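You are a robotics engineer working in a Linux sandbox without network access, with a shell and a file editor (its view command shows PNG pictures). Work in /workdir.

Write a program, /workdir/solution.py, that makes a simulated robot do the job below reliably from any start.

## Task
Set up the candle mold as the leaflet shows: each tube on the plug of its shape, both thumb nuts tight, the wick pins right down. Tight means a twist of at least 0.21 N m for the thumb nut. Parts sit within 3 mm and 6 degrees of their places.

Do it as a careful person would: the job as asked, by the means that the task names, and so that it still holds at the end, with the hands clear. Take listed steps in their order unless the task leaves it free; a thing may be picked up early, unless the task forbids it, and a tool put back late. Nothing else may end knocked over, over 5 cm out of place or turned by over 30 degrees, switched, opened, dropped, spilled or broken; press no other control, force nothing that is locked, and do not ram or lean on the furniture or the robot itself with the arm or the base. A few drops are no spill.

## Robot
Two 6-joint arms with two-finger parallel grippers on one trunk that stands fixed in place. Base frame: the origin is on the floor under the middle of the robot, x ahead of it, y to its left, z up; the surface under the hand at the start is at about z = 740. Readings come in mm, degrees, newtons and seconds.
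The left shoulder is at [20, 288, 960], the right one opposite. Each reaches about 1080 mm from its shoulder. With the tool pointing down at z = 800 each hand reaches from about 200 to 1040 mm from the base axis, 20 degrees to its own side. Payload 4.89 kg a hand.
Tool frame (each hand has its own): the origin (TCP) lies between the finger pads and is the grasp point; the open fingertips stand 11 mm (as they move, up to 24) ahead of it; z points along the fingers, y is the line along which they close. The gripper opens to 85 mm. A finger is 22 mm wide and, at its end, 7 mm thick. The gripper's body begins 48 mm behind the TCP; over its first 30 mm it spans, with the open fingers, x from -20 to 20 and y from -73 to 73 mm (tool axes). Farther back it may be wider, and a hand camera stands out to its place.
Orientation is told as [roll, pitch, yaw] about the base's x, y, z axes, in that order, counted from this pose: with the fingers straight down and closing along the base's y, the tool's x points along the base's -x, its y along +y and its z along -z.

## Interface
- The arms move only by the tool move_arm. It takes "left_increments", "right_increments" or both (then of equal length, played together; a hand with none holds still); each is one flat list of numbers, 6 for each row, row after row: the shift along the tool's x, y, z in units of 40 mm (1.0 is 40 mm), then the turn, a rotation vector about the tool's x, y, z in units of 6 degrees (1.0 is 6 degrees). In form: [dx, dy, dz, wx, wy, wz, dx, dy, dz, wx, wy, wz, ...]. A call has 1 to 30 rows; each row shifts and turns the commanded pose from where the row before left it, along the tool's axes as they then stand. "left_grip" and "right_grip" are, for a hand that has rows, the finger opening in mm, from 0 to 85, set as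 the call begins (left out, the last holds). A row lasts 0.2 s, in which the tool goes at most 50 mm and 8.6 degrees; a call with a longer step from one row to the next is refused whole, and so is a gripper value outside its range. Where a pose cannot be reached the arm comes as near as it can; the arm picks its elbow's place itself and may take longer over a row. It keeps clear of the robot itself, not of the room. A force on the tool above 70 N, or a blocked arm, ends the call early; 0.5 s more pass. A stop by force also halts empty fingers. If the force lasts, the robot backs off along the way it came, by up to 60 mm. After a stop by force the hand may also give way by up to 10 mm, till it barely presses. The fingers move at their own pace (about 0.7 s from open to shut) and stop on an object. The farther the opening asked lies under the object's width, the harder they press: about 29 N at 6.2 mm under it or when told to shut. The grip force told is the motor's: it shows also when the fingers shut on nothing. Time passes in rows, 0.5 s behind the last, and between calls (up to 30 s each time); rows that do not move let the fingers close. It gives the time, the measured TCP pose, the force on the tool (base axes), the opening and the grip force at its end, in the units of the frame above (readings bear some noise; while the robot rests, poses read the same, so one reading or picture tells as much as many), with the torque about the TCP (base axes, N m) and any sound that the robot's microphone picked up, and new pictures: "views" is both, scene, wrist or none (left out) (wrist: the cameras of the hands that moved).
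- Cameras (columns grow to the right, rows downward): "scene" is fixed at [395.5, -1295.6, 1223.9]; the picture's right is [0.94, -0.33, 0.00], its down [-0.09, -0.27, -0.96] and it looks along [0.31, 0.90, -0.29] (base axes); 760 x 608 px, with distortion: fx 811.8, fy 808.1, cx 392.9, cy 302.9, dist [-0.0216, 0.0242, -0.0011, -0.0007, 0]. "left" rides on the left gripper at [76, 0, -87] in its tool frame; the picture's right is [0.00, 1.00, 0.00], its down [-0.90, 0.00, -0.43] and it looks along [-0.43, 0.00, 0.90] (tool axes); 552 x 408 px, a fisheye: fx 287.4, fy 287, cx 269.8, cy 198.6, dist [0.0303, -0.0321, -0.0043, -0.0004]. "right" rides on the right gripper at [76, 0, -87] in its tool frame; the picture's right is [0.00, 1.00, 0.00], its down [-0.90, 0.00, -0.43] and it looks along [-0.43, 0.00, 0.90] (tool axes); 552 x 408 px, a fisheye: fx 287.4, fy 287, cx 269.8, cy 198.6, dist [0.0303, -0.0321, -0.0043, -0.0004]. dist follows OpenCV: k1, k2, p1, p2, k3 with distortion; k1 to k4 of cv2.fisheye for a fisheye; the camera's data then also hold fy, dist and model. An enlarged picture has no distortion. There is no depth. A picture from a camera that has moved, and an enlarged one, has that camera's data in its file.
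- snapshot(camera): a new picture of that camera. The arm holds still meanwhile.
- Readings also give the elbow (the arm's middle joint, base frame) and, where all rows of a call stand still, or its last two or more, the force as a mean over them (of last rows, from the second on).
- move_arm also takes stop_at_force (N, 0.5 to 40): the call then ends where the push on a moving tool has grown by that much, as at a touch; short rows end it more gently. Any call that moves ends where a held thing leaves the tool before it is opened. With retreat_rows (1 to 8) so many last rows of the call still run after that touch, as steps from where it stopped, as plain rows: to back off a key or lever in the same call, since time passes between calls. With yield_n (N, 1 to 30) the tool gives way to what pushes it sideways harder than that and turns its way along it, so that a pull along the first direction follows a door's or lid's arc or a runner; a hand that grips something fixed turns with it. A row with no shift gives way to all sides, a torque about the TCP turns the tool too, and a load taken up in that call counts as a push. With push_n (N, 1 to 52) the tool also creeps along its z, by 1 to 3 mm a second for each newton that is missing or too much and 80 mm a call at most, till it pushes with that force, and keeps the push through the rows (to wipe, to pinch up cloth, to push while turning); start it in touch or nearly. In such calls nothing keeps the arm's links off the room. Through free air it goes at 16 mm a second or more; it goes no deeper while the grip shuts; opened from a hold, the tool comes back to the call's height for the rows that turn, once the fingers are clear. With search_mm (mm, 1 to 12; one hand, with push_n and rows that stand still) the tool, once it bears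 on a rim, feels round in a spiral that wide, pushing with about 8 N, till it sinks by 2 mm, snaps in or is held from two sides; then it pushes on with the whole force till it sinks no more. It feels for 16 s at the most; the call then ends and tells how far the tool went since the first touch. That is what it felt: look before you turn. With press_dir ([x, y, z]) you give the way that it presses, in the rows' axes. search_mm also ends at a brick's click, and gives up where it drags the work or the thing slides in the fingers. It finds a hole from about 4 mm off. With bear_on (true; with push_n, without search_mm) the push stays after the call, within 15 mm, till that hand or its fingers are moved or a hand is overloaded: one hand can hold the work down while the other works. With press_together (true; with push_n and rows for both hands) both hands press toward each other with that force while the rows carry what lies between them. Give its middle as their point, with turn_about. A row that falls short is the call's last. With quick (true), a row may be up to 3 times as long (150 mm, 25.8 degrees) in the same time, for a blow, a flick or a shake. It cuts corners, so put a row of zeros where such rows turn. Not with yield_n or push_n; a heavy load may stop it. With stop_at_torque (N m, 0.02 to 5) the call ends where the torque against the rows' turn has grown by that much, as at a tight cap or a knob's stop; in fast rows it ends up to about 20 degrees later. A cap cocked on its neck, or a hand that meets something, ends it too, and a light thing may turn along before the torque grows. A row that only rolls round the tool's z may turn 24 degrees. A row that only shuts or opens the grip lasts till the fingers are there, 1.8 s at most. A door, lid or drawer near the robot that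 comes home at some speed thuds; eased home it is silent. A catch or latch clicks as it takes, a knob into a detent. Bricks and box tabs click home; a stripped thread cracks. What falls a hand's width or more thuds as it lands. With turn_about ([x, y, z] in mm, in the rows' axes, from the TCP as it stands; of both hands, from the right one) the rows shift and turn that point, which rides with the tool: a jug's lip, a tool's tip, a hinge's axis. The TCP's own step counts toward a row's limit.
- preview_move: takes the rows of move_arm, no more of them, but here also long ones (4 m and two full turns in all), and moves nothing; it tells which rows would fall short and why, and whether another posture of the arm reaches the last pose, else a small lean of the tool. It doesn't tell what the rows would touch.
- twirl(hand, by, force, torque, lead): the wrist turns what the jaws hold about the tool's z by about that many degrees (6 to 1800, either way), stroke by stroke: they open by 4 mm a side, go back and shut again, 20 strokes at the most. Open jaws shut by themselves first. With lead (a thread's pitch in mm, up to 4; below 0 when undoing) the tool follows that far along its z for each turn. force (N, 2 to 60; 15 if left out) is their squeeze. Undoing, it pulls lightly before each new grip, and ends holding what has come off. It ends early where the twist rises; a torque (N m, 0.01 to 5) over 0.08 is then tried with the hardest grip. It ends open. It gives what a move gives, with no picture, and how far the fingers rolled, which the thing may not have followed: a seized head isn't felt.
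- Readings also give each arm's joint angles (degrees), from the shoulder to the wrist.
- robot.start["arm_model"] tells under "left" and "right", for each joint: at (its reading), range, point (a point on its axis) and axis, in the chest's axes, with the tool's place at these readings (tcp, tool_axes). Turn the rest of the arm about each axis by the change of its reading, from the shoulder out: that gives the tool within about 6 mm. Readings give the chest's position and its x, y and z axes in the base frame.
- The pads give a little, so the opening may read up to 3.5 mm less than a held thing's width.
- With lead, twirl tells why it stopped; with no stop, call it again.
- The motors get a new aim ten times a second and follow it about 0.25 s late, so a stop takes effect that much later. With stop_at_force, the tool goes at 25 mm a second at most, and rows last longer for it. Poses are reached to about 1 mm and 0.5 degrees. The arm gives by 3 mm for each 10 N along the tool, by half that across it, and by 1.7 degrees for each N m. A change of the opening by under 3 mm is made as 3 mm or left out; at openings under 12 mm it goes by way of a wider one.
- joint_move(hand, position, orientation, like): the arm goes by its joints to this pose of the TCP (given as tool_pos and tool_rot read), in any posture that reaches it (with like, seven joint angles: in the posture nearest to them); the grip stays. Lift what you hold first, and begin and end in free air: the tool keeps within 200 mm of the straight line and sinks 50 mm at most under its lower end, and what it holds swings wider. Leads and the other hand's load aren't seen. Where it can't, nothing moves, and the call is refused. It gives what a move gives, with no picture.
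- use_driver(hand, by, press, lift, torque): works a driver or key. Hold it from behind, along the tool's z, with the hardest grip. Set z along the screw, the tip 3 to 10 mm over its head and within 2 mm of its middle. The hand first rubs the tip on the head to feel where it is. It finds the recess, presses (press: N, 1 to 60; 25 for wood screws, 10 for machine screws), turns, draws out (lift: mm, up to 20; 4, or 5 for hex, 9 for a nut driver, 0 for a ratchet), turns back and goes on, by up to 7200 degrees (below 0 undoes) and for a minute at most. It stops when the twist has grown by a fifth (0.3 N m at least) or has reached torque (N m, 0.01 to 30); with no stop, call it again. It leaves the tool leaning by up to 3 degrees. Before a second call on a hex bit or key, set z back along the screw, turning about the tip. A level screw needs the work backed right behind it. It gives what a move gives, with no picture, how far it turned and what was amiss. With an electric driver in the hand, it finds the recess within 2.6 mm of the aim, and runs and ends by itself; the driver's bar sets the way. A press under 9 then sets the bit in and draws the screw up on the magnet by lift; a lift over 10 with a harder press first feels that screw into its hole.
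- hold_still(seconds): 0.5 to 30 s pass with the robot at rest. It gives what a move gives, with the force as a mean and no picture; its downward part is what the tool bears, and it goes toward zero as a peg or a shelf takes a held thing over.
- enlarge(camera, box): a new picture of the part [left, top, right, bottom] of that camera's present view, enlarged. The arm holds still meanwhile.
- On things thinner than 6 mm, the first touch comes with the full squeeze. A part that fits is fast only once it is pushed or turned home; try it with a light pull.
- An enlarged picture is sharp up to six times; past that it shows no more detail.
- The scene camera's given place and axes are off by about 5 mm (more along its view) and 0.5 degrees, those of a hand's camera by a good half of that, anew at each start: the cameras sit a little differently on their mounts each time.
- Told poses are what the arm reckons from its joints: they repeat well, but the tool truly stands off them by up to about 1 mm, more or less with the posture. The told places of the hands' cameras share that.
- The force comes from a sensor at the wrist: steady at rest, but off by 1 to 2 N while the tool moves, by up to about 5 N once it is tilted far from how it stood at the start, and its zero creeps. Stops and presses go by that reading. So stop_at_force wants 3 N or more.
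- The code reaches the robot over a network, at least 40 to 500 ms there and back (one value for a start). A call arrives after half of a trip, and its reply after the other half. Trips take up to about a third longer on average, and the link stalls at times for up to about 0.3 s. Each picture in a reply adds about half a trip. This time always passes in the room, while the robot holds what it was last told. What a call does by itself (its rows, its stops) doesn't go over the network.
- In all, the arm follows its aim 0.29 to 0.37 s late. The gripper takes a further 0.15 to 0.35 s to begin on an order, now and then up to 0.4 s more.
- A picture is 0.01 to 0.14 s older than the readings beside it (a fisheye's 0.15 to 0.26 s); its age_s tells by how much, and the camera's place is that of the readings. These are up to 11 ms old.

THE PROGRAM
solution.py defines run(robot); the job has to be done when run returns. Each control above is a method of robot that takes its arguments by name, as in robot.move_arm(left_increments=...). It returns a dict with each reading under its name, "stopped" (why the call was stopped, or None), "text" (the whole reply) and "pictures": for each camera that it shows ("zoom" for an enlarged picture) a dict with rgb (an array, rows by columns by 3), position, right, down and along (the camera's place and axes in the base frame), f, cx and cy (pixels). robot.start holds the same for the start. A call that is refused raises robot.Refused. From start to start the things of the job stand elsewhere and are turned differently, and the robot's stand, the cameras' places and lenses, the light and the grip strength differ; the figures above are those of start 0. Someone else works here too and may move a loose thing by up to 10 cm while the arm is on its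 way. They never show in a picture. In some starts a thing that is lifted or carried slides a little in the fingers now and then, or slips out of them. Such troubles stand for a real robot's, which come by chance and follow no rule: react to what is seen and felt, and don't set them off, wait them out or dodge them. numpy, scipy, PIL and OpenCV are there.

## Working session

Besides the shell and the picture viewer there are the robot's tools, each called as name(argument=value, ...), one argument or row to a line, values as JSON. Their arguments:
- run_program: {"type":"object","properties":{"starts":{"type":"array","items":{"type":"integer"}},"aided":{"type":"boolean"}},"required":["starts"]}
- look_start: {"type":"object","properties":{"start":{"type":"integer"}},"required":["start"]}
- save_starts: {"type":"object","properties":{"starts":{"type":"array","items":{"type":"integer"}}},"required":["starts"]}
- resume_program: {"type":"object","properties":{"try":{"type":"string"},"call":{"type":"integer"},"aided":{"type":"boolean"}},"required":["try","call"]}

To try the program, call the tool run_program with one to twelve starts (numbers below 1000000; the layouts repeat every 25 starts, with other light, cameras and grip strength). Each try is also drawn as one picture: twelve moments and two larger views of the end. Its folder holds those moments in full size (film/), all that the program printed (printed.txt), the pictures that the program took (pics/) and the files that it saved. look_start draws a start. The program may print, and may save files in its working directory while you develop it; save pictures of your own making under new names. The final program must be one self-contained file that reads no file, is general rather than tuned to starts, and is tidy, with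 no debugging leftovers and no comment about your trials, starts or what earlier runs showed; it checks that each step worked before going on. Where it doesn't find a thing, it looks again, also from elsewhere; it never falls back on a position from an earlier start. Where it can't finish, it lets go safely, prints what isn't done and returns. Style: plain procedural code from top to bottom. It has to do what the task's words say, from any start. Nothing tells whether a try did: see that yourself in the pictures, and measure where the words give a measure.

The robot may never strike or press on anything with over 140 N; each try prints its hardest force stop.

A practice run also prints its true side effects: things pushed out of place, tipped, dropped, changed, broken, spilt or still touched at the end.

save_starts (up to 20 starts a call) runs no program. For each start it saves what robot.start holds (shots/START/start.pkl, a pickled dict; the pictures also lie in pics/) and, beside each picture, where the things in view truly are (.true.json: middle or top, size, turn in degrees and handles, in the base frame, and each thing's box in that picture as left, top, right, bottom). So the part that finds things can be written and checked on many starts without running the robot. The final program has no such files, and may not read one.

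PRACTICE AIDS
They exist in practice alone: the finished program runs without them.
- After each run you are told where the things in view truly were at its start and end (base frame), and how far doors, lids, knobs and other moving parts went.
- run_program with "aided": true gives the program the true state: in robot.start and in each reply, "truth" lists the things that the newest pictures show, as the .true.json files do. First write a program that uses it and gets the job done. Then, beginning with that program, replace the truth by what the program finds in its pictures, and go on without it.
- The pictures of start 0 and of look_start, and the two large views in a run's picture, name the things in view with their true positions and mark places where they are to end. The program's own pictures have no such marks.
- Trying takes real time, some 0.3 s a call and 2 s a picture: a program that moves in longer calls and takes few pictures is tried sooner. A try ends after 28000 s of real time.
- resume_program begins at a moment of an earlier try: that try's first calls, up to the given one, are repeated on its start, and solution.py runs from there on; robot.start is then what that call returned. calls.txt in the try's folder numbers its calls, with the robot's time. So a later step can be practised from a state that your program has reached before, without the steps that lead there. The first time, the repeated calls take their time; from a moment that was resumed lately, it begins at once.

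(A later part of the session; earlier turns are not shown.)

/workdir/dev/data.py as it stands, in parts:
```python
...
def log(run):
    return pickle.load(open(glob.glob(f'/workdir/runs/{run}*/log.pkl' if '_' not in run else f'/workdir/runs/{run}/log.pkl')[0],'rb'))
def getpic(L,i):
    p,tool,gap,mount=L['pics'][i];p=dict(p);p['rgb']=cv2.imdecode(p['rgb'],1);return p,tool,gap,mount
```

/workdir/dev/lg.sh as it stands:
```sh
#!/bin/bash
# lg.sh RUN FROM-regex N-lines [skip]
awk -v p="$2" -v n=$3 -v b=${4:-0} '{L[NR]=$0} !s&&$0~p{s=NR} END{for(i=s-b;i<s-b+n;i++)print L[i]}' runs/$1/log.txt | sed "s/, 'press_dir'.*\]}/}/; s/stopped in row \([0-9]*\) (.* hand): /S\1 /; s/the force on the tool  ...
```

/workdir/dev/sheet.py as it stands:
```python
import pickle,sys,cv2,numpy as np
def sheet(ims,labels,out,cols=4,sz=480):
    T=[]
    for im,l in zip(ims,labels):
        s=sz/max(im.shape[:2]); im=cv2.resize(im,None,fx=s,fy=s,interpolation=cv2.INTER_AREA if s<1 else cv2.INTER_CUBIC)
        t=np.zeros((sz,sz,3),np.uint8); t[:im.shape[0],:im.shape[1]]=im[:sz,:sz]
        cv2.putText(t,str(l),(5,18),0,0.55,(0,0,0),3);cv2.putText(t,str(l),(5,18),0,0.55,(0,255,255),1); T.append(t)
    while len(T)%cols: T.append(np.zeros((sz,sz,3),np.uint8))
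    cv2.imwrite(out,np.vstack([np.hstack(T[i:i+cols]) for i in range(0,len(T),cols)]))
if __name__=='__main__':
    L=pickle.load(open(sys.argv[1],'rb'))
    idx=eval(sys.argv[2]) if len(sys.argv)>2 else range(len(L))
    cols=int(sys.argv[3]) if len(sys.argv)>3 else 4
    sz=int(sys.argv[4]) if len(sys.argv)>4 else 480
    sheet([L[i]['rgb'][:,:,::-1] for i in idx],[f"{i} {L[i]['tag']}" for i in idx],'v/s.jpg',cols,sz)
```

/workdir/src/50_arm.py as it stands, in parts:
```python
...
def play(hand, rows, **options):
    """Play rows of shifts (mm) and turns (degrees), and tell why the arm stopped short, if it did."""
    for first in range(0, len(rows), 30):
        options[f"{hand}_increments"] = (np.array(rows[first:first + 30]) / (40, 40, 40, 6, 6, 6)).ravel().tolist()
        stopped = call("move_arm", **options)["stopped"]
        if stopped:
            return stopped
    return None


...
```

run_program(
  starts=[68,69,70,71,72,73,74,75,76,77,78,79],
)

```text
start 68: the program ran to its end; ended at 877 s after 428 calls; force stops 0; side effects: none; picture: runs/036_start68/film.png
truly, at the start (base frame, mm): mold base middle [687.0, -103.0, 805.0], turned -165.0 degrees; mold seal middle [672.0, -373.0, 757.0], turned 17.0 degrees; round mold tube middle [768.0, 210.0, 777.0], turned 5.0 degrees; hexagonal mold tube middle [687.0, 72.0, 777.0], turned 131.0 degrees; square mold tube middle [797.0, 83.0, 777.0], turned 20.0 degrees; clamp bar middle [787.0, -504.0, 746.0], turned -180.0 degrees; wick pin middle [905.0, -170.0, 802.0], turned -88.0 degrees; wick pin middle [904.0, -221.0, 802.0], turned -88.0 degrees; wick pin middle [908.0, -270.0, 802.0], turned -88.0 degrees; thumb nut middle [745.0, -301.0, 748.0], turned -87.0 degrees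; thumb nut middle [790.0, -248.0, 748.0], turned -63.0 degrees
truly, at the end (base frame, mm): mold base middle [687.0, -103.0, 805.0], turned -165.0 degrees; mold seal middle [687.0, -103.0, 764.0], turned 15.0 degrees; round mold tube middle [620.0, -121.0, 801.0], turned -26.0 degrees; hexagonal mold tube middle [687.0, -102.0, 801.0], turned 135.0 degrees; square mold tube middle [755.0, -84.0, 801.0], turned 16.0 degrees; clamp bar middle [687.0, -103.0, 845.0], turned -165.0 degrees; wick pin middle [754.0, -85.0, 814.0], turned -88.0 degrees; wick pin middle [688.0, -102.0, 814.0], turned -73.0 degrees; wick pin middle [620.0, -121.0, 814.0], turned -73.0 degrees; thumb nut middle [808.0, -70.0, 859.0], turned -156.0 degrees; thumb nut middle [566.0, -135.0, 859.0], turned -48.0 degrees
t168 round tube is not where it was seen | The mold is set up.

start 69: the program ran to its end; ended at 951 s after 460 calls; force stops 0; side effects: none; picture: runs/036_start69/film.png
truly, at the start (base frame, mm): mold base middle [642.0, -23.0, 805.0], turned -96.0 degrees; mold seal middle [774.0, -335.0, 762.0], turned -173.0 degrees; round mold tube middle [860.0, 265.0, 777.0], turned -124.0 degrees; hexagonal mold tube middle [764.0, 209.0, 777.0], turned 105.0 degrees; square mold tube middle [868.0, 176.0, 777.0], turned 63.0 degrees; clamp bar middle [759.0, -417.0, 760.0], turned 8.0 degrees; wick pin middle [789.0, 7.0, 802.0], turned -83.0 degrees; wick pin middle [793.0, -44.0, 802.0], turned -83.0 degrees; wick pin middle [801.0, -92.0, 802.0], turned -83.0 degrees; thumb nut middle [636.0, -214.0, 748.0], turned -109.0 degrees; thumb nut middle [791.0, -208.0, 748.0], turned -65.0 degrees; parts rest middle [779.0, -396.0, 747.0], turned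 4.0 degrees; pin block middle [794.0, -44.0, 758.0], turned -83.0 degrees
truly, at the end (base frame, mm): mold base middle [641.0, -23.0, 805.0], turned -96.0 degrees; mold seal middle [642.0, -24.0, 764.0], turned -96.0 degrees; round mold tube middle [649.0, 46.0, 801.0], turned -177.0 degrees; hexagonal mold tube middle [642.0, -24.0, 801.0], turned 24.0 degrees; square mold tube middle [634.0, -93.0, 801.0], turned -6.0 degrees; clamp bar middle [641.0, -23.0, 845.0], turned 83.0 degrees; wick pin middle [633.0, -94.0, 814.0], turned -105.0 degrees; wick pin middle [650.0, 46.0, 814.0], turned -61.0 degrees; wick pin middle [642.0, -23.0, 814.0], turned -85.0 degrees; thumb nut middle [627.0, -148.0, 859.0], turned -90.0 degrees; thumb nut middle [655.0, 101.0, 859.0], turned -125.0 degrees
t170 round tube is not where it was seen | The mold is set up.

start 70: the program ran to its end; ended at 865 s after 225 calls; force stops 0; side effects: none; picture: runs/036_start70/film.png
truly, at the start (base frame, mm): mold base middle [770.0, -127.0, 805.0], turned -78.0 degrees; mold seal middle [819.0, -432.0, 760.0], turned -175.0 degrees; round mold tube middle [700.0, 231.0, 777.0], turned 30.0 degrees; hexagonal mold tube middle [676.0, 75.0, 777.0], turned 11.0 degrees; square mold tube middle [829.0, 112.0, 777.0], turned 138.0 degrees; clamp bar middle [942.0, -525.0, 760.0], turned 4.0 degrees; wick pin middle [925.0, -225.0, 802.0], turned -90.0 degrees; wick pin middle [922.0, -277.0, 802.0], turned -90.0 degrees; wick pin middle [924.0, -325.0, 802.0], turned -90.0 degrees; thumb nut middle [794.0, -390.0, 748.0], turned -159.0 degrees; thumb nut middle [707.0, -342.0, 748.0], turned -111.0 degrees
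truly, at the end (base frame, mm): mold base middle [770.0, -127.0, 805.0], turned -78.0 degrees; mold seal middle [836.0, -220.0, 821.0], turned 134.0 degrees; round mold tube middle [700.0, 231.0, 777.0], turned 30.0 degrees; hexagonal mold tube middle [676.0, 75.0, 777.0], turned 11.0 degrees; square mold tube middle [829.0, 112.0, 777.0], turned 138.0 degrees; clamp bar middle [942.0, -525.0, 760.0], turned 4.0 degrees; wick pin middle [925.0, -225.0, 802.0], turned -90.0 degrees; wick pin middle [926.0, -278.0, 802.0], turned -90.0 degrees; wick pin middle [925.0, -327.0, 802.0], turned -90.0 degrees; thumb nut middle [794.0, -390.0, 748.0], turned -159.0 degrees; thumb nut middle [707.0, -342.0, 748.0], turned -111.0 degrees
t121 held thing left tool; commanded pose | t156 a seal is not to be seen | t216 a seal is not to be seen | t284 a seal is not to be seen | t353 a seal is not to be seen | t421 a seal is not to be seen | t491 a seal is not to be seen | t559 a seal is not to be seen | t626 a seal is not to be seen | t694 a seal is not to be seen | t763 a seal is not to be seen | t827 a seal is not to be seen | Stopped: a seal is not to be seen. Not in place: seal, round tube, hexagonal tube, square tube, clamp bar, thumb nut, thumb nut, wick pin, wick pin, wick pin. The thumb nuts are not tight.

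start 71: the program ran to its end; ended at 971 s after 440 calls; force stops 0; side effects: none; picture: runs/036_start71/film.png
truly, at the start (base frame, mm): mold base middle [664.0, -44.0, 805.0], turned -151.0 degrees; mold seal middle [941.0, -280.0, 762.0], turned -9.0 degrees; round mold tube middle [892.0, 312.0, 777.0], turned 47.0 degrees; hexagonal mold tube middle [712.0, 161.0, 777.0], turned -54.0 degrees; square mold tube middle [840.0, 167.0, 777.0], turned -99.0 degrees; clamp bar middle [753.0, -458.0, 746.0], turned -43.0 degrees; wick pin middle [874.0, -14.0, 802.0], turned -87.0 degrees; wick pin middle [875.0, -66.0, 802.0], turned -87.0 degrees; wick pin middle [879.0, -114.0, 802.0], turned -87.0 degrees; thumb nut middle [641.0, -212.0, 748.0], turned 7.0 degrees; thumb nut middle [857.0, -180.0, 748.0], turned -164.0 degrees
truly, at the end (base frame, mm): mold base middle [664.0, -44.0, 805.0], turned -151.0 degrees; mold seal middle [664.0, -43.0, 764.0], turned 29.0 degrees; round mold tube middle [602.0, -78.0, 801.0], turned 31.0 degrees; hexagonal mold tube middle [664.0, -44.0, 801.0], turned -31.0 degrees; square mold tube middle [725.0, -10.0, 801.0], turned -61.0 degrees; clamp bar middle [664.0, -44.0, 845.0], turned 29.0 degrees; wick pin middle [602.0, -77.0, 814.0], turned -104.0 degrees; wick pin middle [725.0, -10.0, 814.0], turned -74.0 degrees; wick pin middle [663.0, -44.0, 814.0], turned -75.0 degrees; thumb nut middle [555.0, -105.0, 859.0], turned 57.0 degrees; thumb nut middle [773.0, 17.0, 859.0], turned -166.0 degrees
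t317 held thing left tool; commanded pose | The mold is set up.

start 72: the program ran to its end; ended at 1012 s after 481 calls; force stops 0; side effects: none; picture: runs/036_start72/film.png
truly, at the start (base frame, mm): mold base middle [702.0, -151.0, 805.0], turned 11.0 degrees; mold seal middle [746.0, -460.0, 762.0], turned 18.0 degrees; round mold tube middle [776.0, 293.0, 777.0], turned -77.0 degrees; hexagonal mold tube middle [913.0, -36.0, 777.0], turned 13.0 degrees; square mold tube middle [910.0, 179.0, 777.0], turned 157.0 degrees; clamp bar middle [751.0, -593.0, 753.0], turned -140.0 degrees; wick pin middle [952.0, -236.0, 802.0], turned -99.0 degrees; wick pin middle [942.0, -286.0, 802.0], turned -99.0 degrees; wick pin middle [936.0, -334.0, 802.0], turned -99.0 degrees; thumb nut middle [721.0, -342.0, 748.0], turned 30.0 degrees; thumb nut middle [715.0, -278.0, 748.0], turned -89.0 degrees; parts rest middle [756.0, -490.0, 747.0], turned 18.0 degrees
truly, at the end (base frame, mm): mold base middle [702.0, -151.0, 805.0], turned 11.0 degrees; mold seal middle [702.0, -152.0, 764.0], turned 11.0 degrees; round mold tube middle [634.0, -164.0, 801.0], turned -112.0 degrees; hexagonal mold tube middle [703.0, -152.0, 801.0], turned 11.0 degrees; square mold tube middle [771.0, -139.0, 801.0], turned -169.0 degrees; clamp bar middle [703.0, -151.0, 845.0], turned -169.0 degrees; wick pin middle [702.0, -152.0, 814.0], turned -87.0 degrees; wick pin middle [771.0, -139.0, 814.0], turned -94.0 degrees; wick pin middle [634.0, -164.0, 814.0], turned -96.0 degrees; thumb nut middle [579.0, -174.0, 859.0], turned 41.0 degrees; thumb nut middle [825.0, -129.0, 859.0], turned -158.0 degrees
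t268 held thing left tool; commanded pose | lay square | t472 held thing left tool; commanded pose | The mold is set up.

start 73: the program ran to its end; ended at 1201 s after 534 calls; force stops 0; side effects: none; picture: runs/036_start73/film.png
truly, at the start (base frame, mm): mold base middle [663.0, 40.0, 805.0], turned 88.0 degrees; mold seal middle [697.0, -227.0, 759.0], turned 150.0 degrees; round mold tube middle [675.0, 311.0, 777.0], turned -110.0 degrees; hexagonal mold tube middle [828.0, 110.0, 777.0], turned 81.0 degrees; square mold tube middle [932.0, 172.0, 777.0], turned -59.0 degrees; clamp bar middle [751.0, -523.0, 746.0], turned -106.0 degrees; wick pin middle [888.0, -32.0, 802.0], turned -72.0 degrees; wick pin middle [902.0, -81.0, 802.0], turned -72.0 degrees; wick pin middle [919.0, -127.0, 802.0], turned -72.0 degrees; thumb nut middle [738.0, -193.0, 748.0], turned -104.0 degrees; thumb nut middle [820.0, -213.0, 748.0], turned -104.0 degrees
truly, at the end (base frame, mm): mold base middle [663.0, 40.0, 805.0], turned 88.0 degrees; mold seal middle [662.0, 40.0, 764.0], turned 88.0 degrees; round mold tube middle [661.0, -30.0, 801.0], turned -157.0 degrees; hexagonal mold tube middle [662.0, 39.0, 801.0], turned 28.0 degrees; square mold tube middle [665.0, 110.0, 801.0], turned 178.0 degrees; clamp bar middle [663.0, 40.0, 845.0], turned 88.0 degrees; wick pin middle [660.0, -30.0, 814.0], turned -59.0 degrees; wick pin middle [663.0, 40.0, 814.0], turned -58.0 degrees; wick pin middle [665.0, 110.0, 814.0], turned -58.0 degrees; thumb nut middle [667.0, 165.0, 859.0], turned -176.0 degrees; thumb nut middle [659.0, -85.0, 859.0], turned -91.0 degrees
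t120 held thing left tool; commanded pose | t203 held thing left tool; commanded pose | t288 held thing left tool; commanded pose | t372 held thing left tool; commanded pose | The mold is set up.

start 74: the program ran to its end; ended at 956 s after 462 calls; force stops 0; side effects: none; picture: runs/036_start74/film.png
truly, at the start (base frame, mm): mold base middle [691.0, 21.0, 805.0], turned -178.0 degrees; mold seal middle [820.0, -544.0, 748.0], turned -2.0 degrees; round mold tube middle [784.0, 148.0, 777.0], turned 162.0 degrees; hexagonal mold tube middle [694.0, 141.0, 777.0], turned -87.0 degrees; square mold tube middle [946.0, 227.0, 777.0], turned 14.0 degrees; clamp bar middle [848.0, -422.0, 760.0], turned -159.0 degrees; wick pin middle [880.0, -115.0, 802.0], turned -80.0 degrees; wick pin middle [887.0, -166.0, 802.0], turned -80.0 degrees; wick pin middle [897.0, -214.0, 802.0], turned -80.0 degrees; thumb nut middle [709.0, -233.0, 748.0], turned -164.0 degrees; thumb nut middle [813.0, -271.0, 748.0], turned -29.0 degrees; parts rest middle [850.0, -405.0, 747.0], turned 0.0 degrees; pin block middle [888.0, -166.0, 758.0], turned -80.0 degrees
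truly, at the end (base frame, mm): mold base middle [691.0, 21.0, 805.0], turned -178.0 degrees; mold seal middle [692.0, 21.0, 764.0], turned 2.0 degrees; round mold tube middle [621.0, 19.0, 801.0], turned 151.0 degrees; hexagonal mold tube middle [691.0, 21.0, 801.0], turned -118.0 degrees; square mold tube middle [761.0, 23.0, 801.0], turned 2.0 degrees; clamp bar middle [692.0, 21.0, 845.0], turned -178.0 degrees; wick pin middle [761.0, 23.0, 814.0], turned -69.0 degrees; wick pin middle [691.0, 21.0, 814.0], turned -79.0 degrees; wick pin middle [622.0, 18.0, 814.0], turned -48.0 degrees; thumb nut middle [566.0, 17.0, 859.0], turned -132.0 degrees; thumb nut middle [816.0, 25.0, 859.0], turned -108.0 degrees
t181 round tube is not where it was seen | The mold is set up.

start 75: the program ran to its end; ended at 795 s after 435 calls; force stops 0; side effects: none; picture: runs/036_start75/film.png
truly, at the start (base frame, mm): mold base middle [763.0, -26.0, 805.0], turned -79.0 degrees; mold seal middle [802.0, -381.0, 762.0], turned -4.0 degrees; round mold tube middle [939.0, 239.0, 777.0], turned -18.0 degrees; hexagonal mold tube middle [778.0, 198.0, 777.0], turned -79.0 degrees; square mold tube middle [944.0, 67.0, 777.0], turned 3.0 degrees; clamp bar middle [826.0, -479.0, 760.0], turned 174.0 degrees; wick pin middle [903.0, -157.0, 802.0], turned -67.0 degrees; wick pin middle [921.0, -206.0, 802.0], turned -67.0 degrees; wick pin middle [942.0, -250.0, 802.0], turned -67.0 degrees; thumb nut middle [705.0, -246.0, 748.0], turned -55.0 degrees; thumb nut middle [802.0, -221.0, 748.0], turned -92.0 degrees; parts rest middle [800.0, -413.0, 747.0], turned -4.0 degrees; pin block middle [923.0, -205.0, 758.0], turned -67.0 degrees
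truly, at the end (base frame, mm): mold base middle [763.0, -26.0, 805.0], turned -79.0 degrees; mold seal middle [762.0, -26.0, 764.0], turned 101.0 degrees; round mold tube middle [776.0, -95.0, 801.0], turned -53.0 degrees; hexagonal mold tube middle [763.0, -26.0, 801.0], turned -139.0 degrees; square mold tube middle [749.0, 42.0, 801.0], turned -79.0 degrees; clamp bar middle [763.0, -26.0, 845.0], turned -79.0 degrees; wick pin middle [776.0, -94.0, 814.0], turned -66.0 degrees; wick pin middle [763.0, -26.0, 814.0], turned -42.0 degrees; wick pin middle [750.0, 42.0, 814.0], turned -43.0 degrees; thumb nut middle [739.0, 96.0, 859.0], turned -32.0 degrees; thumb nut middle [786.0, -149.0, 859.0], turned -129.0 degrees
The mold is set up.

start 76: the program ran to its end; ended at 831 s after 232 calls; force stops 0; side effects: none; picture: runs/036_start76/film.png
truly, at the start (base frame, mm): mold base middle [732.0, -108.0, 805.0], turned 97.0 degrees; mold seal middle [845.0, -439.0, 762.0], turned 0.0 degrees; round mold tube middle [863.0, 182.0, 777.0], turned 73.0 degrees; hexagonal mold tube middle [937.0, -40.0, 777.0], turned -82.0 degrees; square mold tube middle [919.0, 92.0, 777.0], turned 29.0 degrees; clamp bar middle [833.0, -610.0, 754.0], turned -138.0 degrees; wick pin middle [881.0, -178.0, 802.0], turned -89.0 degrees; wick pin middle [880.0, -230.0, 802.0], turned -89.0 degrees; wick pin middle [883.0, -278.0, 802.0], turned -89.0 degrees; thumb nut middle [650.0, -361.0, 748.0], turned -99.0 degrees; thumb nut middle [778.0, -368.0, 748.0], turned -79.0 degrees; parts rest middle [845.0, -471.0, 747.0], turned 0.0 degrees; pin block middle [882.0, -230.0, 758.0], turned -89.0 degrees
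truly, at the end (base frame, mm): mold base middle [732.0, -108.0, 805.0], turned 97.0 degrees; mold seal middle [758.0, -147.0, 764.0], turned 107.0 degrees; round mold tube middle [863.0, 182.0, 777.0], turned 73.0 degrees; hexagonal mold tube middle [937.0, -40.0, 777.0], turned -82.0 degrees; square mold tube middle [919.0, 92.0, 777.0], turned 29.0 degrees; clamp bar middle [833.0, -611.0, 754.0], turned -138.0 degrees; wick pin middle [881.0, -178.0, 802.0], turned -89.0 degrees; wick pin middle [880.0, -230.0, 802.0], turned -89.0 degrees; wick pin middle [883.0, -278.0, 802.0], turned -89.0 degrees; thumb nut middle [650.0, -361.0, 748.0], turned -99.0 degrees; thumb nut middle [778.0, -368.0, 748.0], turned -79.0 degrees
t128 held thing left tool; commanded pose | t164 a seal is not to be seen | t227 a seal is not to be seen | t286 a seal is not to be seen | t346 a seal is not to be seen | t409 a seal is not to be seen | t473 a seal is not to be seen | t567 seal is not where it was seen | t606 a seal is not to be seen | t666 a seal is not to be seen | t727 a seal is not to be seen | t819 seal is not where it was seen | Stopped: the seal is not where it was seen. Not in place: seal, round tube, hexagonal tube, square tube, clamp bar, thumb nut, thumb nut, wick pin, wick pin, wick pin. The thumb nuts are not tight.

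start 77: the program ran to its end; ended at 987 s after 470 calls; force stops 0; side effects: none; picture: runs/036_start77/film.png
truly, at the start (base frame, mm): mold base middle [674.0, -65.0, 805.0], turned -22.0 degrees; mold seal middle [927.0, -423.0, 762.0], turned 170.0 degrees; round mold tube middle [740.0, 192.0, 777.0], turned -56.0 degrees; hexagonal mold tube middle [839.0, 91.0, 777.0], turned 128.0 degrees; square mold tube middle [929.0, 88.0, 777.0], turned -104.0 degrees; clamp bar middle [858.0, -564.0, 746.0], turned -8.0 degrees; wick pin middle [893.0, -78.0, 802.0], turned -76.0 degrees; wick pin middle [903.0, -128.0, 802.0], turned -76.0 degrees; wick pin middle [916.0, -175.0, 802.0], turned -76.0 degrees; thumb nut middle [703.0, -306.0, 748.0], turned -91.0 degrees; thumb nut middle [729.0, -249.0, 748.0], turned -123.0 degrees; parts rest middle [839.0, -420.0, 747.0], turned 0.0 degrees; pin block middle [904.0, -128.0, 758.0], turned -76.0 degrees
truly, at the end (base frame, mm): mold base middle [674.0, -66.0, 805.0], turned -21.0 degrees; mold seal middle [674.0, -66.0, 764.0], turned 159.0 degrees; round mold tube middle [739.0, -92.0, 801.0], turned -68.0 degrees; hexagonal mold tube middle [674.0, -66.0, 801.0], turned 99.0 degrees; square mold tube middle [609.0, -40.0, 801.0], turned -112.0 degrees; clamp bar middle [674.0, -66.0, 845.0], turned -22.0 degrees; wick pin middle [674.0, -65.0, 814.0], turned -68.0 degrees; wick pin middle [739.0, -92.0, 814.0], turned -99.0 degrees; wick pin middle [609.0, -40.0, 814.0], turned -52.0 degrees; thumb nut middle [558.0, -20.0, 859.0], turned -67.0 degrees; thumb nut middle [791.0, -112.0, 859.0], turned 176.0 degrees
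t171 held thing left tool; commanded pose | t853 wick pin did not go down | The mold is set up.

start 78: the program ran to its end; ended at 1030 s after 497 calls; force stops 0; side effects: none; picture: runs/036_start78/film.png
truly, at the start (base frame, mm): mold base middle [679.0, -136.0, 805.0], turned 158.0 degrees; mold seal middle [843.0, -413.0, 762.0], turned -2.0 degrees; round mold tube middle [881.0, 120.0, 777.0], turned -159.0 degrees; hexagonal mold tube middle [696.0, 54.0, 777.0], turned -146.0 degrees; square mold tube middle [927.0, -49.0, 777.0], turned 136.0 degrees; clamp bar middle [869.0, -620.0, 746.0], turned 180.0 degrees; wick pin middle [923.0, -191.0, 802.0], turned -101.0 degrees; wick pin middle [911.0, -241.0, 802.0], turned -101.0 degrees; wick pin middle [903.0, -289.0, 802.0], turned -101.0 degrees; thumb nut middle [628.0, -279.0, 748.0], turned -107.0 degrees; thumb nut middle [744.0, -306.0, 748.0], turned -62.0 degrees; parts rest middle [842.0, -445.0, 747.0], turned -2.0 degrees
truly, at the end (base frame, mm): mold base middle [680.0, -136.0, 805.0], turned 158.0 degrees; mold seal middle [680.0, -136.0, 764.0], turned -22.0 degrees; round mold tube middle [615.0, -110.0, 801.0], turned 178.0 degrees; hexagonal mold tube middle [680.0, -136.0, 801.0], turned -142.0 degrees; square mold tube middle [744.0, -162.0, 801.0], turned 68.0 degrees; clamp bar middle [679.0, -136.0, 845.0], turned 158.0 degrees; wick pin middle [744.0, -162.0, 814.0], turned -94.0 degrees; wick pin middle [679.0, -136.0, 814.0], turned -93.0 degrees; wick pin middle [614.0, -110.0, 814.0], turned -79.0 degrees; thumb nut middle [564.0, -89.0, 859.0], turned -84.0 degrees; thumb nut middle [795.0, -183.0, 859.0], turned -126.0 degrees
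t110 held thing left tool; commanded pose | t188 fingers did not close on seal | t210 held thing left tool; commanded pose | t419 held thing left tool; commanded pose | The mold is set up.

start 79: the program ran to its end; ended at 1066 s after 507 calls; force stops 0; side effects: none; picture: runs/036_start79/film.png
truly, at the start (base frame, mm): mold base middle [743.0, -44.0, 805.0], turned -178.0 degrees; mold seal middle [805.0, -359.0, 759.0], turned -13.0 degrees; round mold tube middle [882.0, 203.0, 777.0], turned -90.0 degrees; hexagonal mold tube middle [756.0, 241.0, 777.0], turned -9.0 degrees; square mold tube middle [796.0, 125.0, 777.0], turned -156.0 degrees; clamp bar middle [799.0, -455.0, 760.0], turned -175.0 degrees; wick pin middle [910.0, -161.0, 802.0], turned -87.0 degrees; wick pin middle [910.0, -212.0, 802.0], turned -88.0 degrees; wick pin middle [914.0, -260.0, 802.0], turned -88.0 degrees; thumb nut middle [811.0, -317.0, 748.0], turned -100.0 degrees; thumb nut middle [721.0, -148.0, 748.0], turned -92.0 degrees; pin block middle [912.0, -212.0, 758.0], turned -88.0 degrees; parts rest middle [884.0, -451.0, 747.0], turned -10.0 degrees
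truly, at the end (base frame, mm): mold base middle [743.0, -44.0, 805.0], turned -178.0 degrees; mold seal middle [743.0, -44.0, 764.0], turned 2.0 degrees; round mold tube middle [673.0, -47.0, 801.0], turned -118.0 degrees; hexagonal mold tube middle [743.0, -44.0, 801.0], turned 2.0 degrees; square mold tube middle [813.0, -42.0, 801.0], turned -178.0 degrees; clamp bar middle [743.0, -44.0, 845.0], turned -178.0 degrees; wick pin middle [744.0, -43.0, 814.0], turned -86.0 degrees; wick pin middle [813.0, -42.0, 814.0], turned -70.0 degrees; wick pin middle [673.0, -47.0, 814.0], turned -70.0 degrees; thumb nut middle [868.0, -39.0, 859.0], turned -115.0 degrees; thumb nut middle [618.0, -48.0, 859.0], turned -89.0 degrees
t114 held thing left tool; commanded pose | t486 held thing left tool; commanded pose | t869 wick pin is not where it was seen | The mold is set up.
```

```bash
cd /workdir && for s in 70 73 76 78 79; do echo "--- $s"; grep -B4 -E "TROUBLE.*(held thing|left the)" runs/036_start$s/log.txt | grep -vE "TROUBLE|fit#" | sed "s/stopped in row \([0-9]*\) (.* hand): /S\1 /; s/move_arm //; s/  */ /g; s/\[ /[/g" | cut -c1-150; done; ls runs/036_start70/pics | head -60 | tr '\n' ' '
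```

```text
--- 70
 t110 right {'right_grip': 51.0} [836.8, -430.3, 775.0] F [-0.4, 0.2, 1.8] M [-0.05, -0.01, -0.01] gap 52.4 5.1 
 in hand [20.17 -0. 21.38 179.92 -0.07 0.12] gap 52.4 4.6
 t121 right {} [834.2, -170.7, 927.2] F [-0.4, -0.4, -0.2] M [0.06, -0.08, 0.03] gap 51.1 0.2 S12 the held thing left the tool; the commanded pose is 
--- 73
seal grip 6.9 right 58.0 [679.17 -217.67 769.38 -179.63 -4.73 -29.96]
 t118 right {'right_grip': 51.0} [679.2, -217.1, 769.3] F [-0.2, 0.0, 0.0] M [-0.01, -0.02, 0.01] gap 55.3 2.6 S1 the held thing left the tool; the co
 t120 right {} [679.1, -217.2, 815.0] F [-0.5, 0.3, -0.2] M [-0.02, -0.08, -0.01] gap 52.8 0.1 S7 the held thing left the tool; the commanded pose is 
--
seal grip 6.9 right 58.0 [679.22 -216.07 769.08 179.91 -4.28 -30.01]
 t202 right {'right_grip': 51.0} [678.8, -217.3, 769.4] F [0.3, 0.0, 0.3] M [0.01, 0.0, 0.03] gap 55.3 2.4 S1 the held thing left the tool; the comman
 t203 right {} [678.5, -217.2, 805.1] F [-0.2, -0.2, -0.4] M [0.04, 0.01, 0.01] gap 53.5 0.1 S6 the held thing left the tool; the commanded pose is no
--
seal grip 6.9 right 58.0 [678.45 -217.09 769.43 -179.92 -4.41 -30.09]
 t287 right {'right_grip': 51.0} [678.5, -216.9, 769.8] F [0.6, 0.7, 0.5] M [-0.01, 0.07, 0.03] gap 57.7 2.2 S1 the held thing left the tool; the comm
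 t288 right {} [678.4, -216.7, 800.0] F [-0.5, 0.1, -0.5] M [-0.02, -0.09, 0.0] gap 53.5 0.1 S5 the held thing left the tool; the commanded pose is no
--
seal grip 6.9 right 58.0 [679.05 -216.31 768.76 -179.11 -4.18 -30.56]
 t371 right {'right_grip': 51.0} [678.7, -216.2, 768.9] F [0.5, 0.4, 0.1] M [-0.04, 0.05, 0.02] gap 54.9 2.6 S1 the held thing left the tool; the comm
 t372 right {} [678.5, -216.2, 806.1] F [0.2, 0.2, -0.5] M [-0.03, 0.05, -0.01] gap 51.1 0.2 S6 the held thing left the tool; the commanded pose is no
--- 76
 t116 right {'right_grip': 51.0} [844.7, -440.3, 775.9] F [-0.3, 0.9, 2.9] M [-0.05, 0.04, 0.0] gap 52.8 5.4 
 in hand [-0.17 -0.61 24.52 -179.94 0.44 -179.95] gap 52.5 3.8
 t128 right {} [805.4, -140.4, 925.9] F [0.6, -0.2, 0.6] M [0.01, 0.08, -0.01] gap 51.2 0.1 S15 the held thing left the tool; the commanded pose is no
--- 78
seal grip 3.6 right 58.0 [843.26 -411.9 774.12 -178.9 -0.26 177.86]
 t109 right {'right_grip': 51.0} [842.6, -412.9, 773.6] F [-0.4, 0.0, -0.1] M [0.03, -0.06, 0.02] gap 54.8 7.2 S1 the held thing left the tool; the co
 t110 right {} [842.6, -412.9, 807.6] F [-0.3, -0.1, 0.3] M [0.0, -0.03, -0.01] gap 51.2 0.0 S5 the held thing left the tool; the commanded pose is no
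--
seal grip 6.1 right 58.0 [862.14 -414.29 775.04 -179.98 0.03 178.07]
 t208 right {'right_grip': 51.0} [861.6, -415.9, 774.5] F [0.3, 0.3, 0.1] M [-0.04, 0.03, 0.02] gap 54.4 3.0 S1 the held thing left the tool; the comm
 t210 right {} [861.4, -415.6, 808.5] F [-0.1, 0.1, -0.1] M [-0.01, -0.02, -0.01] gap 51.6 0.1 S5 the held thing left the tool; the commanded pose is 
--
square grip 4.1 right 50.0 [925.95 -49.69 807.96 179.97 14.97 -134.52]
 t415 right {'right_grip': 0.0} [924.8, -51.8, 808.7] F [-0.3, -0.5, 0.3] M [0.06, -0.04, -0.02] gap 50.0 25.5 
 t419 right {'stop_at_force': 8} [924.3, -52.1, 882.6] F [-0.4, -0.8, -0.2] M [0.12, -0.07, -0.03] gap 39.2 1.3 S3 the held thing left the tool; the c
--- 79
seal grip 20.8 right 58.0 [841.27 -361.38 770.58 -161.32 -0.19 167.21]
 t114 right {'right_grip': 51.0} [839.9, -361.9, 771.8] F [0.7, -0.2, -0.1] M [0.01, -0.04, -0.02] gap 51.5 9.5 
 t114 right {} [839.9, -362.0, 787.8] F [0.4, -0.4, -0.2] M [0.05, 0.03, -0.01] gap 50.7 0.1 S3 the held thing left the tool; the commanded pose is no
--
nut grip 1.9 right 29.0 [811.96 -317.06 768.16 -180. 0.01 -180. ]
 t482 right {'right_grip': 0.0} [811.0, -317.6, 768.7] F [0.4, -0.1, 0.7] M [0.0, 0.04, 0.0] gap 29.6 35.0 
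 t486 right {'stop_at_force': 8} [810.6, -317.4, 848.1] F [0.4, 0.2, -0.4] M [-0.03, 0.07, -0.01] gap 0.0 18.9 S4 the held thing left the tool; the co
000_left.json 000_left.png 000_right.json 000_right.png 000_scene.json 000_scene.png 003_right.json 003_right.png 006_right.json 006_right.png 009_right.json 009_right.png 011_right.json 011_right.png 015_left.json 015_left.png 018_left.json 018_left.png 022_zoom.json 022_zoom.png 026_zoom.json 026_zoom.png 029_zoom.json 029_zoom.png 031_zoom.json 031_zoom.png 036_zoom.json 036_zoom.png 040_zoom.json 040_zoom.png 043_zoom.json 043_zoom.png 045_zoom.json 045_zoom.png 049_zoom.json 049_zoom.png 057_zoom.json 057_zoom.png 064_right.json 064_right.png 066_right.json 066_right.png 069_right.json 069_right.png 071_right.json 071_right.png 075_left.json 075_left.png 078_left.json 078_left.png 085_right.json 085_right.png 087_right.json 087_right.png 089_right.json 089_right.png 092_right.json 092_right.png 095_left.json 095_left.png 
```

```bash
cd /workdir && cat > dev/show.py <<'EOF'
import sys;sys.path.insert(0,'/workdir/dev')
from data import *
from sheet import sheet
ims=[];lab=[]
for a in sys.argv[1:]:
    r,ns=a.split(':');L=log(r)
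    for n in eval('['+ns+']'):
        ims.append(getpic(L,n)[0]['rgb'][:,:,::-1]);lab.append(f'{r[-2:]} p{n}')
sheet(ims,lab,'/workdir/v/s.jpg',min(3,len(ims)),540)
EOF
python3 dev/show.py 036_start70:19,21,27 036_start76:19,21,27; ls runs/036_start70/film
```

```text
00_0s.png
01_33s.png
02_62s.png
03_100s.png
04_128s.png
05_177s.png
06_210s.png
07_315s.png
08_406s.png
09_554s.png
10_694s.png
11_865s.png
```

View /workdir/v/s.jpg

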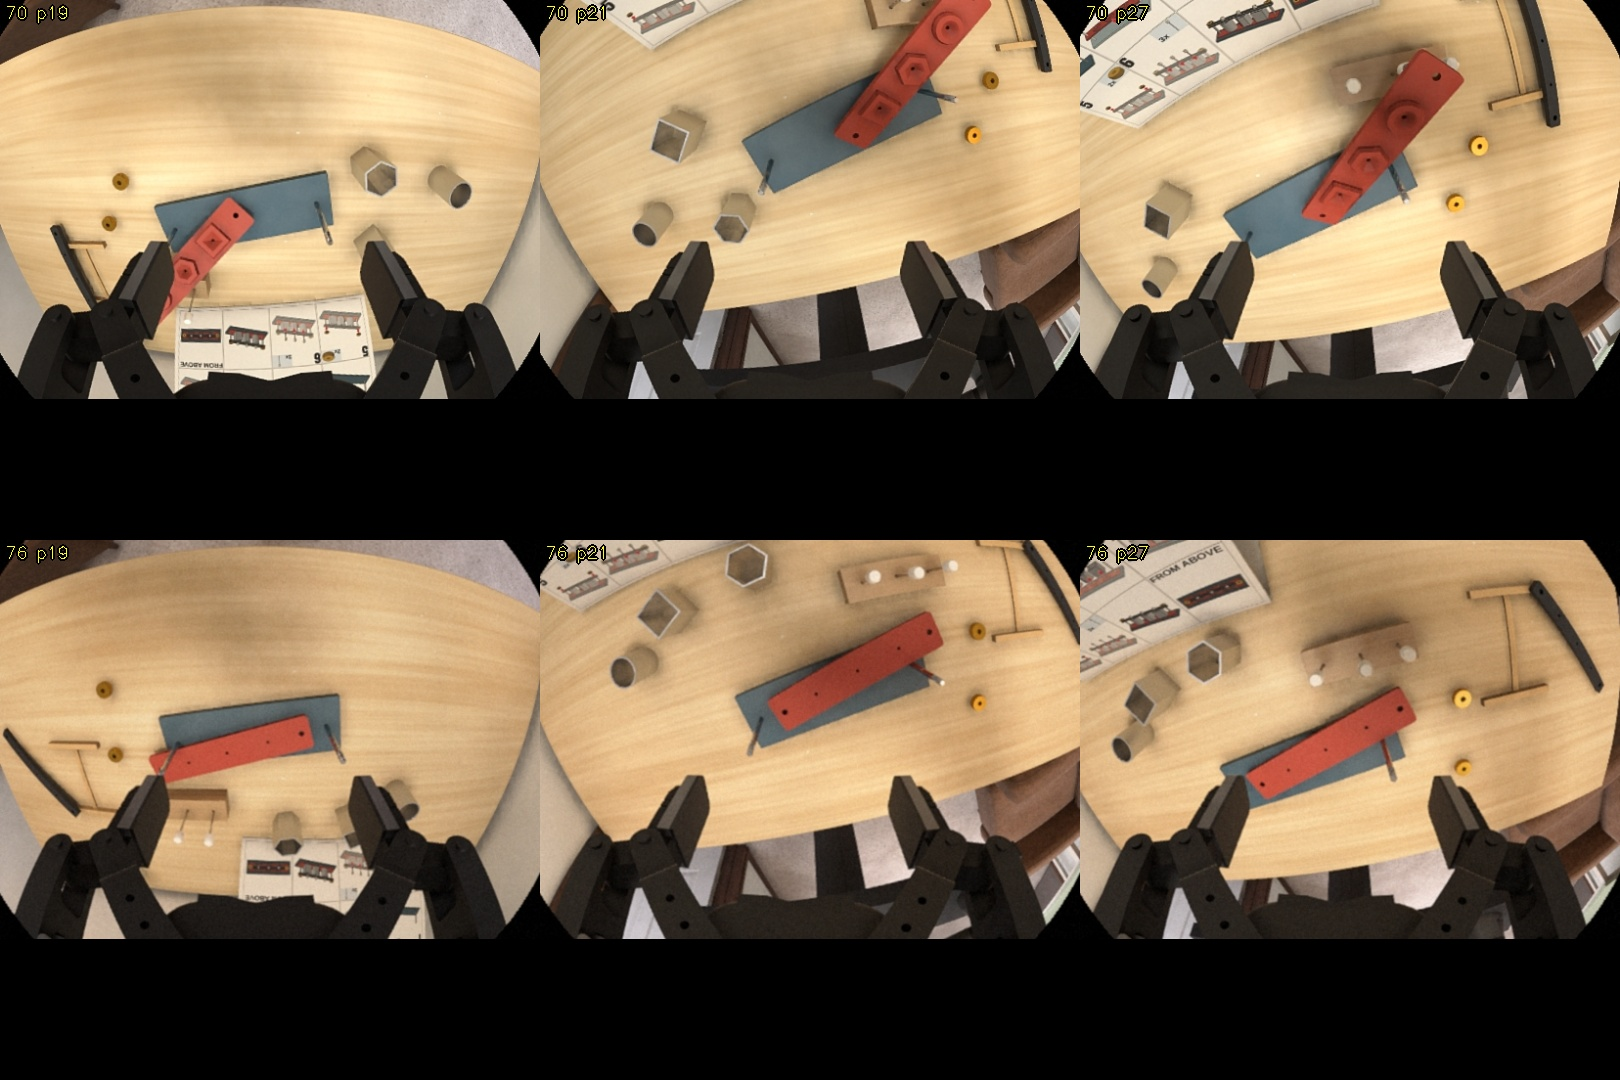

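```bash
cd /workdir && for d in runs/00[89]_start0 runs/01[0-9]_start0 runs/011_start{1,2,4}; do echo "-- $d"; [ -f $d/log.txt ] && f=$d/log.txt || f=$d/printed.txt; grep -m3 -E "_grip': (0|[2-5][0-9])\." $f | sed "s/stopped in row \([0-9]*\) (.* hand): /S\1 /; s/move_arm //; s/  */ /g; s/\[ /[/g" | cut -c1-150 | head -2; done 2>/dev/null | head -50; echo; for d in runs/0{22,3[046]}_start*; do awk -v d=$(basename $d) '/^== mark/{k=$4} k=="seal"&&/_grip.: 51/{for(i=1;i<=NF;i++)if($i=="gap")s=s" "$(i+1)"/"$(i+2)($(i+3)!=""?"!":"")} k=="seal"&&/TROUBLE/&&!/not to be/{s=s" X"} END{printf "%s:%s; ", substr(d,10),s}' $d/log.txt; done
```

```text
-- runs/008_start0
-- runs/009_start0
-- runs/010_start0
-- runs/011_start0
-- runs/012_start0
 t113 right {'right_grip': 0.0} [804.0, -381.8, 776.9] F [-0.3, 0.0, 2.9] M [0.0, -0.16, -0.03] gap 44.7 24.8 
-- runs/013_start0
 t117 right {'right_grip': 51.0} [802.9, -381.8, 776.2] F [-0.5, 0.1, 3.3] M [0.0, -0.05, 0.04] gap 52.7 5.0 
 t173 left {'left_grip': 0.0} [939.9, 241.8, 806.0] F [0.5, 0.9, 0.3] M [-0.12, 0.08, 0.02] gap 49.6 28.3 
-- runs/014_start0
 t368 right {'right_grip': 0.0} [802.8, -221.0, 766.5] F [0.3, 0.0, 0.9] M [0.01, 0.03, 0.0] gap 29.2 28.8 
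-- runs/015_start0
-- runs/016_start0
-- runs/017_start0
 t536 right {'right_grip': 0.0} [705.1, -246.4, 766.4] F [0.6, 0.0, 1.1] M [-0.02, 0.1, 0.0] gap 29.6 28.9 
-- runs/018_start0
 t388 right {'right_grip': 38.0} [785.8, -149.8, 884.5] F [0.1, -0.5, -0.1] M [0.08, 0.0, -0.01] gap 38.4 0.0 
 t394 right {'right_grip': 0.0} [786.8, -149.2, 885.0] F [0.8, 0.2, 0.0] M [0.02, 0.09, -0.01] gap 29.2 28.8 
-- runs/019_start0
 t362 right {'right_grip': 0.0} [941.4, -248.4, 865.2] F [0.1, -0.2, 1.3] M [0.02, -0.01, 0.02] gap 14.7 28.8 
 t395 right {'right_grip': 27.0} [775.8, -95.4, 877.3] F [-0.5, 0.1, 0.5] M [0.0, -0.08, 0.0] gap 27.5 0.2 
-- runs/011_start1
-- runs/011_start2
-- runs/011_start4

50: 52.4/5.5 X 52.4/5.0 X; 51: 52.8/4.6; 52: 52.6/4.3; 53: 52.4/4.8; 54: 53.2/5.0 X 52.8/5.3; 55: 52.0/5.0! X 51.2/6.0! X 50.5/7.6; 56: 53.2/3.8; 57: 52.5/4.6; 58: 52.4/5.0 X; 59: 52.8/5.0; 60: 52.8/5.1; 61: 53.2/4.8; 62: 50.8/8.1; 63: 52.8/5.0; 64: 53.2/4.8; 65: 52.8/4.9; 66: 53.2/4.7; 67: 55.6/2.0! X 55.2/2.3!; 68: 52.6/5.3; 69: 52.8/4.7; 70: 52.4/5.1 X; 71: 53.1/4.6; 72: 53.2/4.5; 73: 55.3/2.6! X 55.3/2.4! X 57.7/2.2! X 54.9/2.6! X 52.8/4.2; 74: 50.5/7.7; 75: 51.4/5.7; 76: 52.8/5.4 X X X; 77: 53.3/4.4; 78: 54.8/7.2! X 47.6/15.1! X 54.4/3.0! X 52.8/4.9; 79: 51.5/9.5 X 52.6/5.5; awk: fatal: cannot open file `runs/022_start26/log.txt' for reading: No such file or directory
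awk: fatal: cannot open file `runs/022_start27/log.txt' for reading: No such file or directory
awk: fatal: cannot open file `runs/022_start29/log.txt' for reading: No such file or directory
awk: fatal: cannot open file `runs/022_start33/log.txt' for reading: No such file or directory
awk: fatal: cannot open file `runs/022_start34/log.txt' for reading: No such file or directory
awk: fatal: cannot open file `runs/022_start35/log.txt' for reading: No such file or directory
awk: fatal: cannot open file `runs/022_start37/log.txt' for reading: No such file or directory
awk: fatal: cannot open file `runs/022_start40/log.txt' for reading: No such file or directory
awk: fatal: cannot open file `runs/022_start42/log.txt' for reading: No such file or directory
awk: fatal: cannot open file `runs/022_start45/log.txt' for reading: No such file or directory
awk: fatal: cannot open file `runs/022_start47/log.txt' for reading: No such file or directory
awk: fatal: cannot open file `runs/022_start48/log.txt' for reading: No such file or directory
```

```bash
cd /workdir && f=runs/012_start0/printed.txt; [ -f runs/012_start0/log.txt ] && f=runs/012_start0/log.txt; sed "s/stopped in row \([0-9]*\) (.* hand): /S\1 /; s/move_arm //; s/  */ /g; s/\[ /[/g" $f | grep -A14 "_grip': 0.0" | head -22 | cut -c1-170; ls runs/012_start0/pics | tail -12 | tr '\n' ' '; echo; dev/lg.sh 036_start78 'mark [0-9]+ seal' 28 0 | grep -v found; grep -n "held thing" runs/036_start73/calls.txt | head -3 | cut -c1-300; sed -n 30,42p runs/036_start73/calls.txt | cut -c1-200
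```

```text
 t113 right {'right_grip': 0.0} [804.0, -381.8, 776.9] F [-0.3, 0.0, 2.9] M [0.0, -0.16, -0.03] gap 44.7 24.8 
 short 0.7381069398338695 gap 44.7
 fit#118 seal pics[17] share 0.14 n 27 [803.01 -383.24 893.51 0.1 -1.73 -3.06] d [-0.43 -0.88 -0.69 -0.2 -1.73 1.25]
Traceback (most recent call last):
 File "solution.py", line 954, in run
 try: f(robot)
 ~^^^^^^^
 File "solution.py", line 963, in run
 put(take(part),part)
 ~~~~^^^^^^
 File "solution.py", line 870, in take
 measure_load(hand)
 ~~~~~~~~~~~~^^^^^^
 File "solution.py", line 730, in measure_load
 raise Trouble(f"the {part.kind} is not in the fingers as it should be")
036_zoom.json 036_zoom.png 040_zoom.json 040_zoom.png 043_zoom.json 043_zoom.png 045_zoom.json 045_zoom.png 049_zoom.json 049_zoom.png 058_zoom.json 058_zoom.png 
== mark 34 seal t=80 real=92
seal grip 3.6 right 58.0 [843.26 -411.9 774.12 -178.9 -0.26 177.86]
 fit#160 seal pics[16] share 0.83 [842.74 -413.23 754.12 -0.03 -0.03 -2.14] d [-0.39 -0.96 0.68 1.07 -0.28 -0.01]
 t109 right {'right_grip': 51.0} [842.6, -412.9, 773.6] F [-0.4, 0.0, -0.1] M [0.03, -0.06, 0.02] gap 54.8 7.2 S1 the held thing left the tool; the commanded pose is
 t110 right {} [842.6, -412.9, 807.6] F [-0.3, -0.1, 0.3] M [0.0, -0.03, -0.01] gap 51.2 0.0 S5 the held thing left the tool; the commanded pose is now the measured 
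 TROUBLE t110 n41 S5 the held thing left the tool; the commanded pose is now the measured one
== mark 43 seal t=114 real=112
seal grip 3.6 right 58.0 [842.42 -412.61 773.28 -179.8 -0.17 178.04]
 fit#406 seal pics[23] share 0.87 [842.16 -413.63 754.33 -0.02 -0.03 -1.93] d [-0.17 -0.96 1.74 0.19 -0.2 0.03]
 t187 right {'right_grip': 51.0} [842.2, -413.6, 775.0] F [1.3, -0.8, 2.2] M [0.0, 0.03, 0.0] gap 47.6 15.1 S1 the held thing left the tool; the commanded pose is no
 t188 right {'right_grip': 70.0} [841.9, -413.4, 774.6] F [-0.1, -0.2, -0.3] M [0.04, -0.02, 0.01] gap 70.4 0.1 
 TROUBLE t188 n64 the fingers did not close on the seal
== mark 66 seal t=193 real=206
seal grip 6.1 right 58.0 [862.14 -414.29 775.04 -179.98 0.03 178.07]
 fit#409 seal pics[24, 25] share 0.88 [842.49 -414.02 754.53 0.15 0.03 -1.94] d [0.34 -0.38 0.2 0.16 0.06 -0.02]
 t208 right {'right_grip': 51.0} [861.6, -415.9, 774.5] F [0.3, 0.3, 0.1] M [-0.04, 0.03, 0.02] gap 54.4 3.0 S1 the held thing left the tool; the commanded pose is n
 t210 right {} [861.4, -415.6, 808.5] F [-0.1, 0.1, -0.1] M [-0.01, -0.02, -0.01] gap 51.6 0.1 S5 the held thing left the tool; the commanded pose is now the measure
 TROUBLE t210 n75 S5 the held thing left the tool; the commanded pose is now the measured one
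== mark 77 seal t=213 real=225
seal grip 3.6 right 58.0 [842.77 -415.28 774.31 -179.89 -0.05 177.98]
 fit#655 seal pics[32] share 0.87 [842.38 -415.74 754.52 -0.02 -0.13 -1.97] d [-0.36 -0.43 0.91 0.09 -0.18 0.05]
 t286 right {'right_grip': 51.0} [842.1, -415.6, 775.4] F [0.2, -0.2, 0.1] M [0.03, -0.02, -0.01] gap 52.8 4.9 
 fit#656 seal pics[33] share 0.82 [841.59 -416.35 903.26 0.09 0.06 -1.97] d [-0.09 -0.67 -0.54 -0.31 0.06 0.03]
 in hand [0.09 -0.6 21.24 179.69 -0.06 179.97] gap 52.4 4.3
 fit#658 base pics[34] share 0.91 [679.05 -136.26 740.01 0.06 0.03 -21.95] d [-0.03 -0.08 0.01 0.06 0.03 0.18]
 fit#666 seal pics[35] share 0.61 [678.96 -136.73 878.78 -0.18 0.02 -21.99] d [0.45 -0.2 -0.08 0.03 -0.04 -0.01]
30 81.1 s enlarge
31 85.5 s move_arm
32 85.6 s enlarge
33 87.8 s move_arm
34 88.0 s enlarge
35 106.3 s move_arm
36 111.0 s move_arm
37 111.2 s enlarge
38 113.2 s move_arm
39 115.6 s move_arm
40 117.7 s move_arm
41 119.6 s move_arm
42 122.7 s move_arm
```

```bash
cd /workdir && python3 - <<'EOF'
import sys;sys.path.insert(0,'dev')
from data import *
from sheet import sheet
ims=[cv2.imread('runs/012_start0/pics/058_zoom.png')];lab=['full squeeze']
for r,n in (('036_start76',17),('036_start70',17),('035_start58',7),('036_start73',16),('036_start73',23)):
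    ims.append(getpic(log(r),n)[0]['rgb'][:,:,::-1]);lab.append(f'{r[-2:]} p{n}')
sheet(ims,lab,'v/s.jpg',3,500)
EOF
```

```text
(no output)
```

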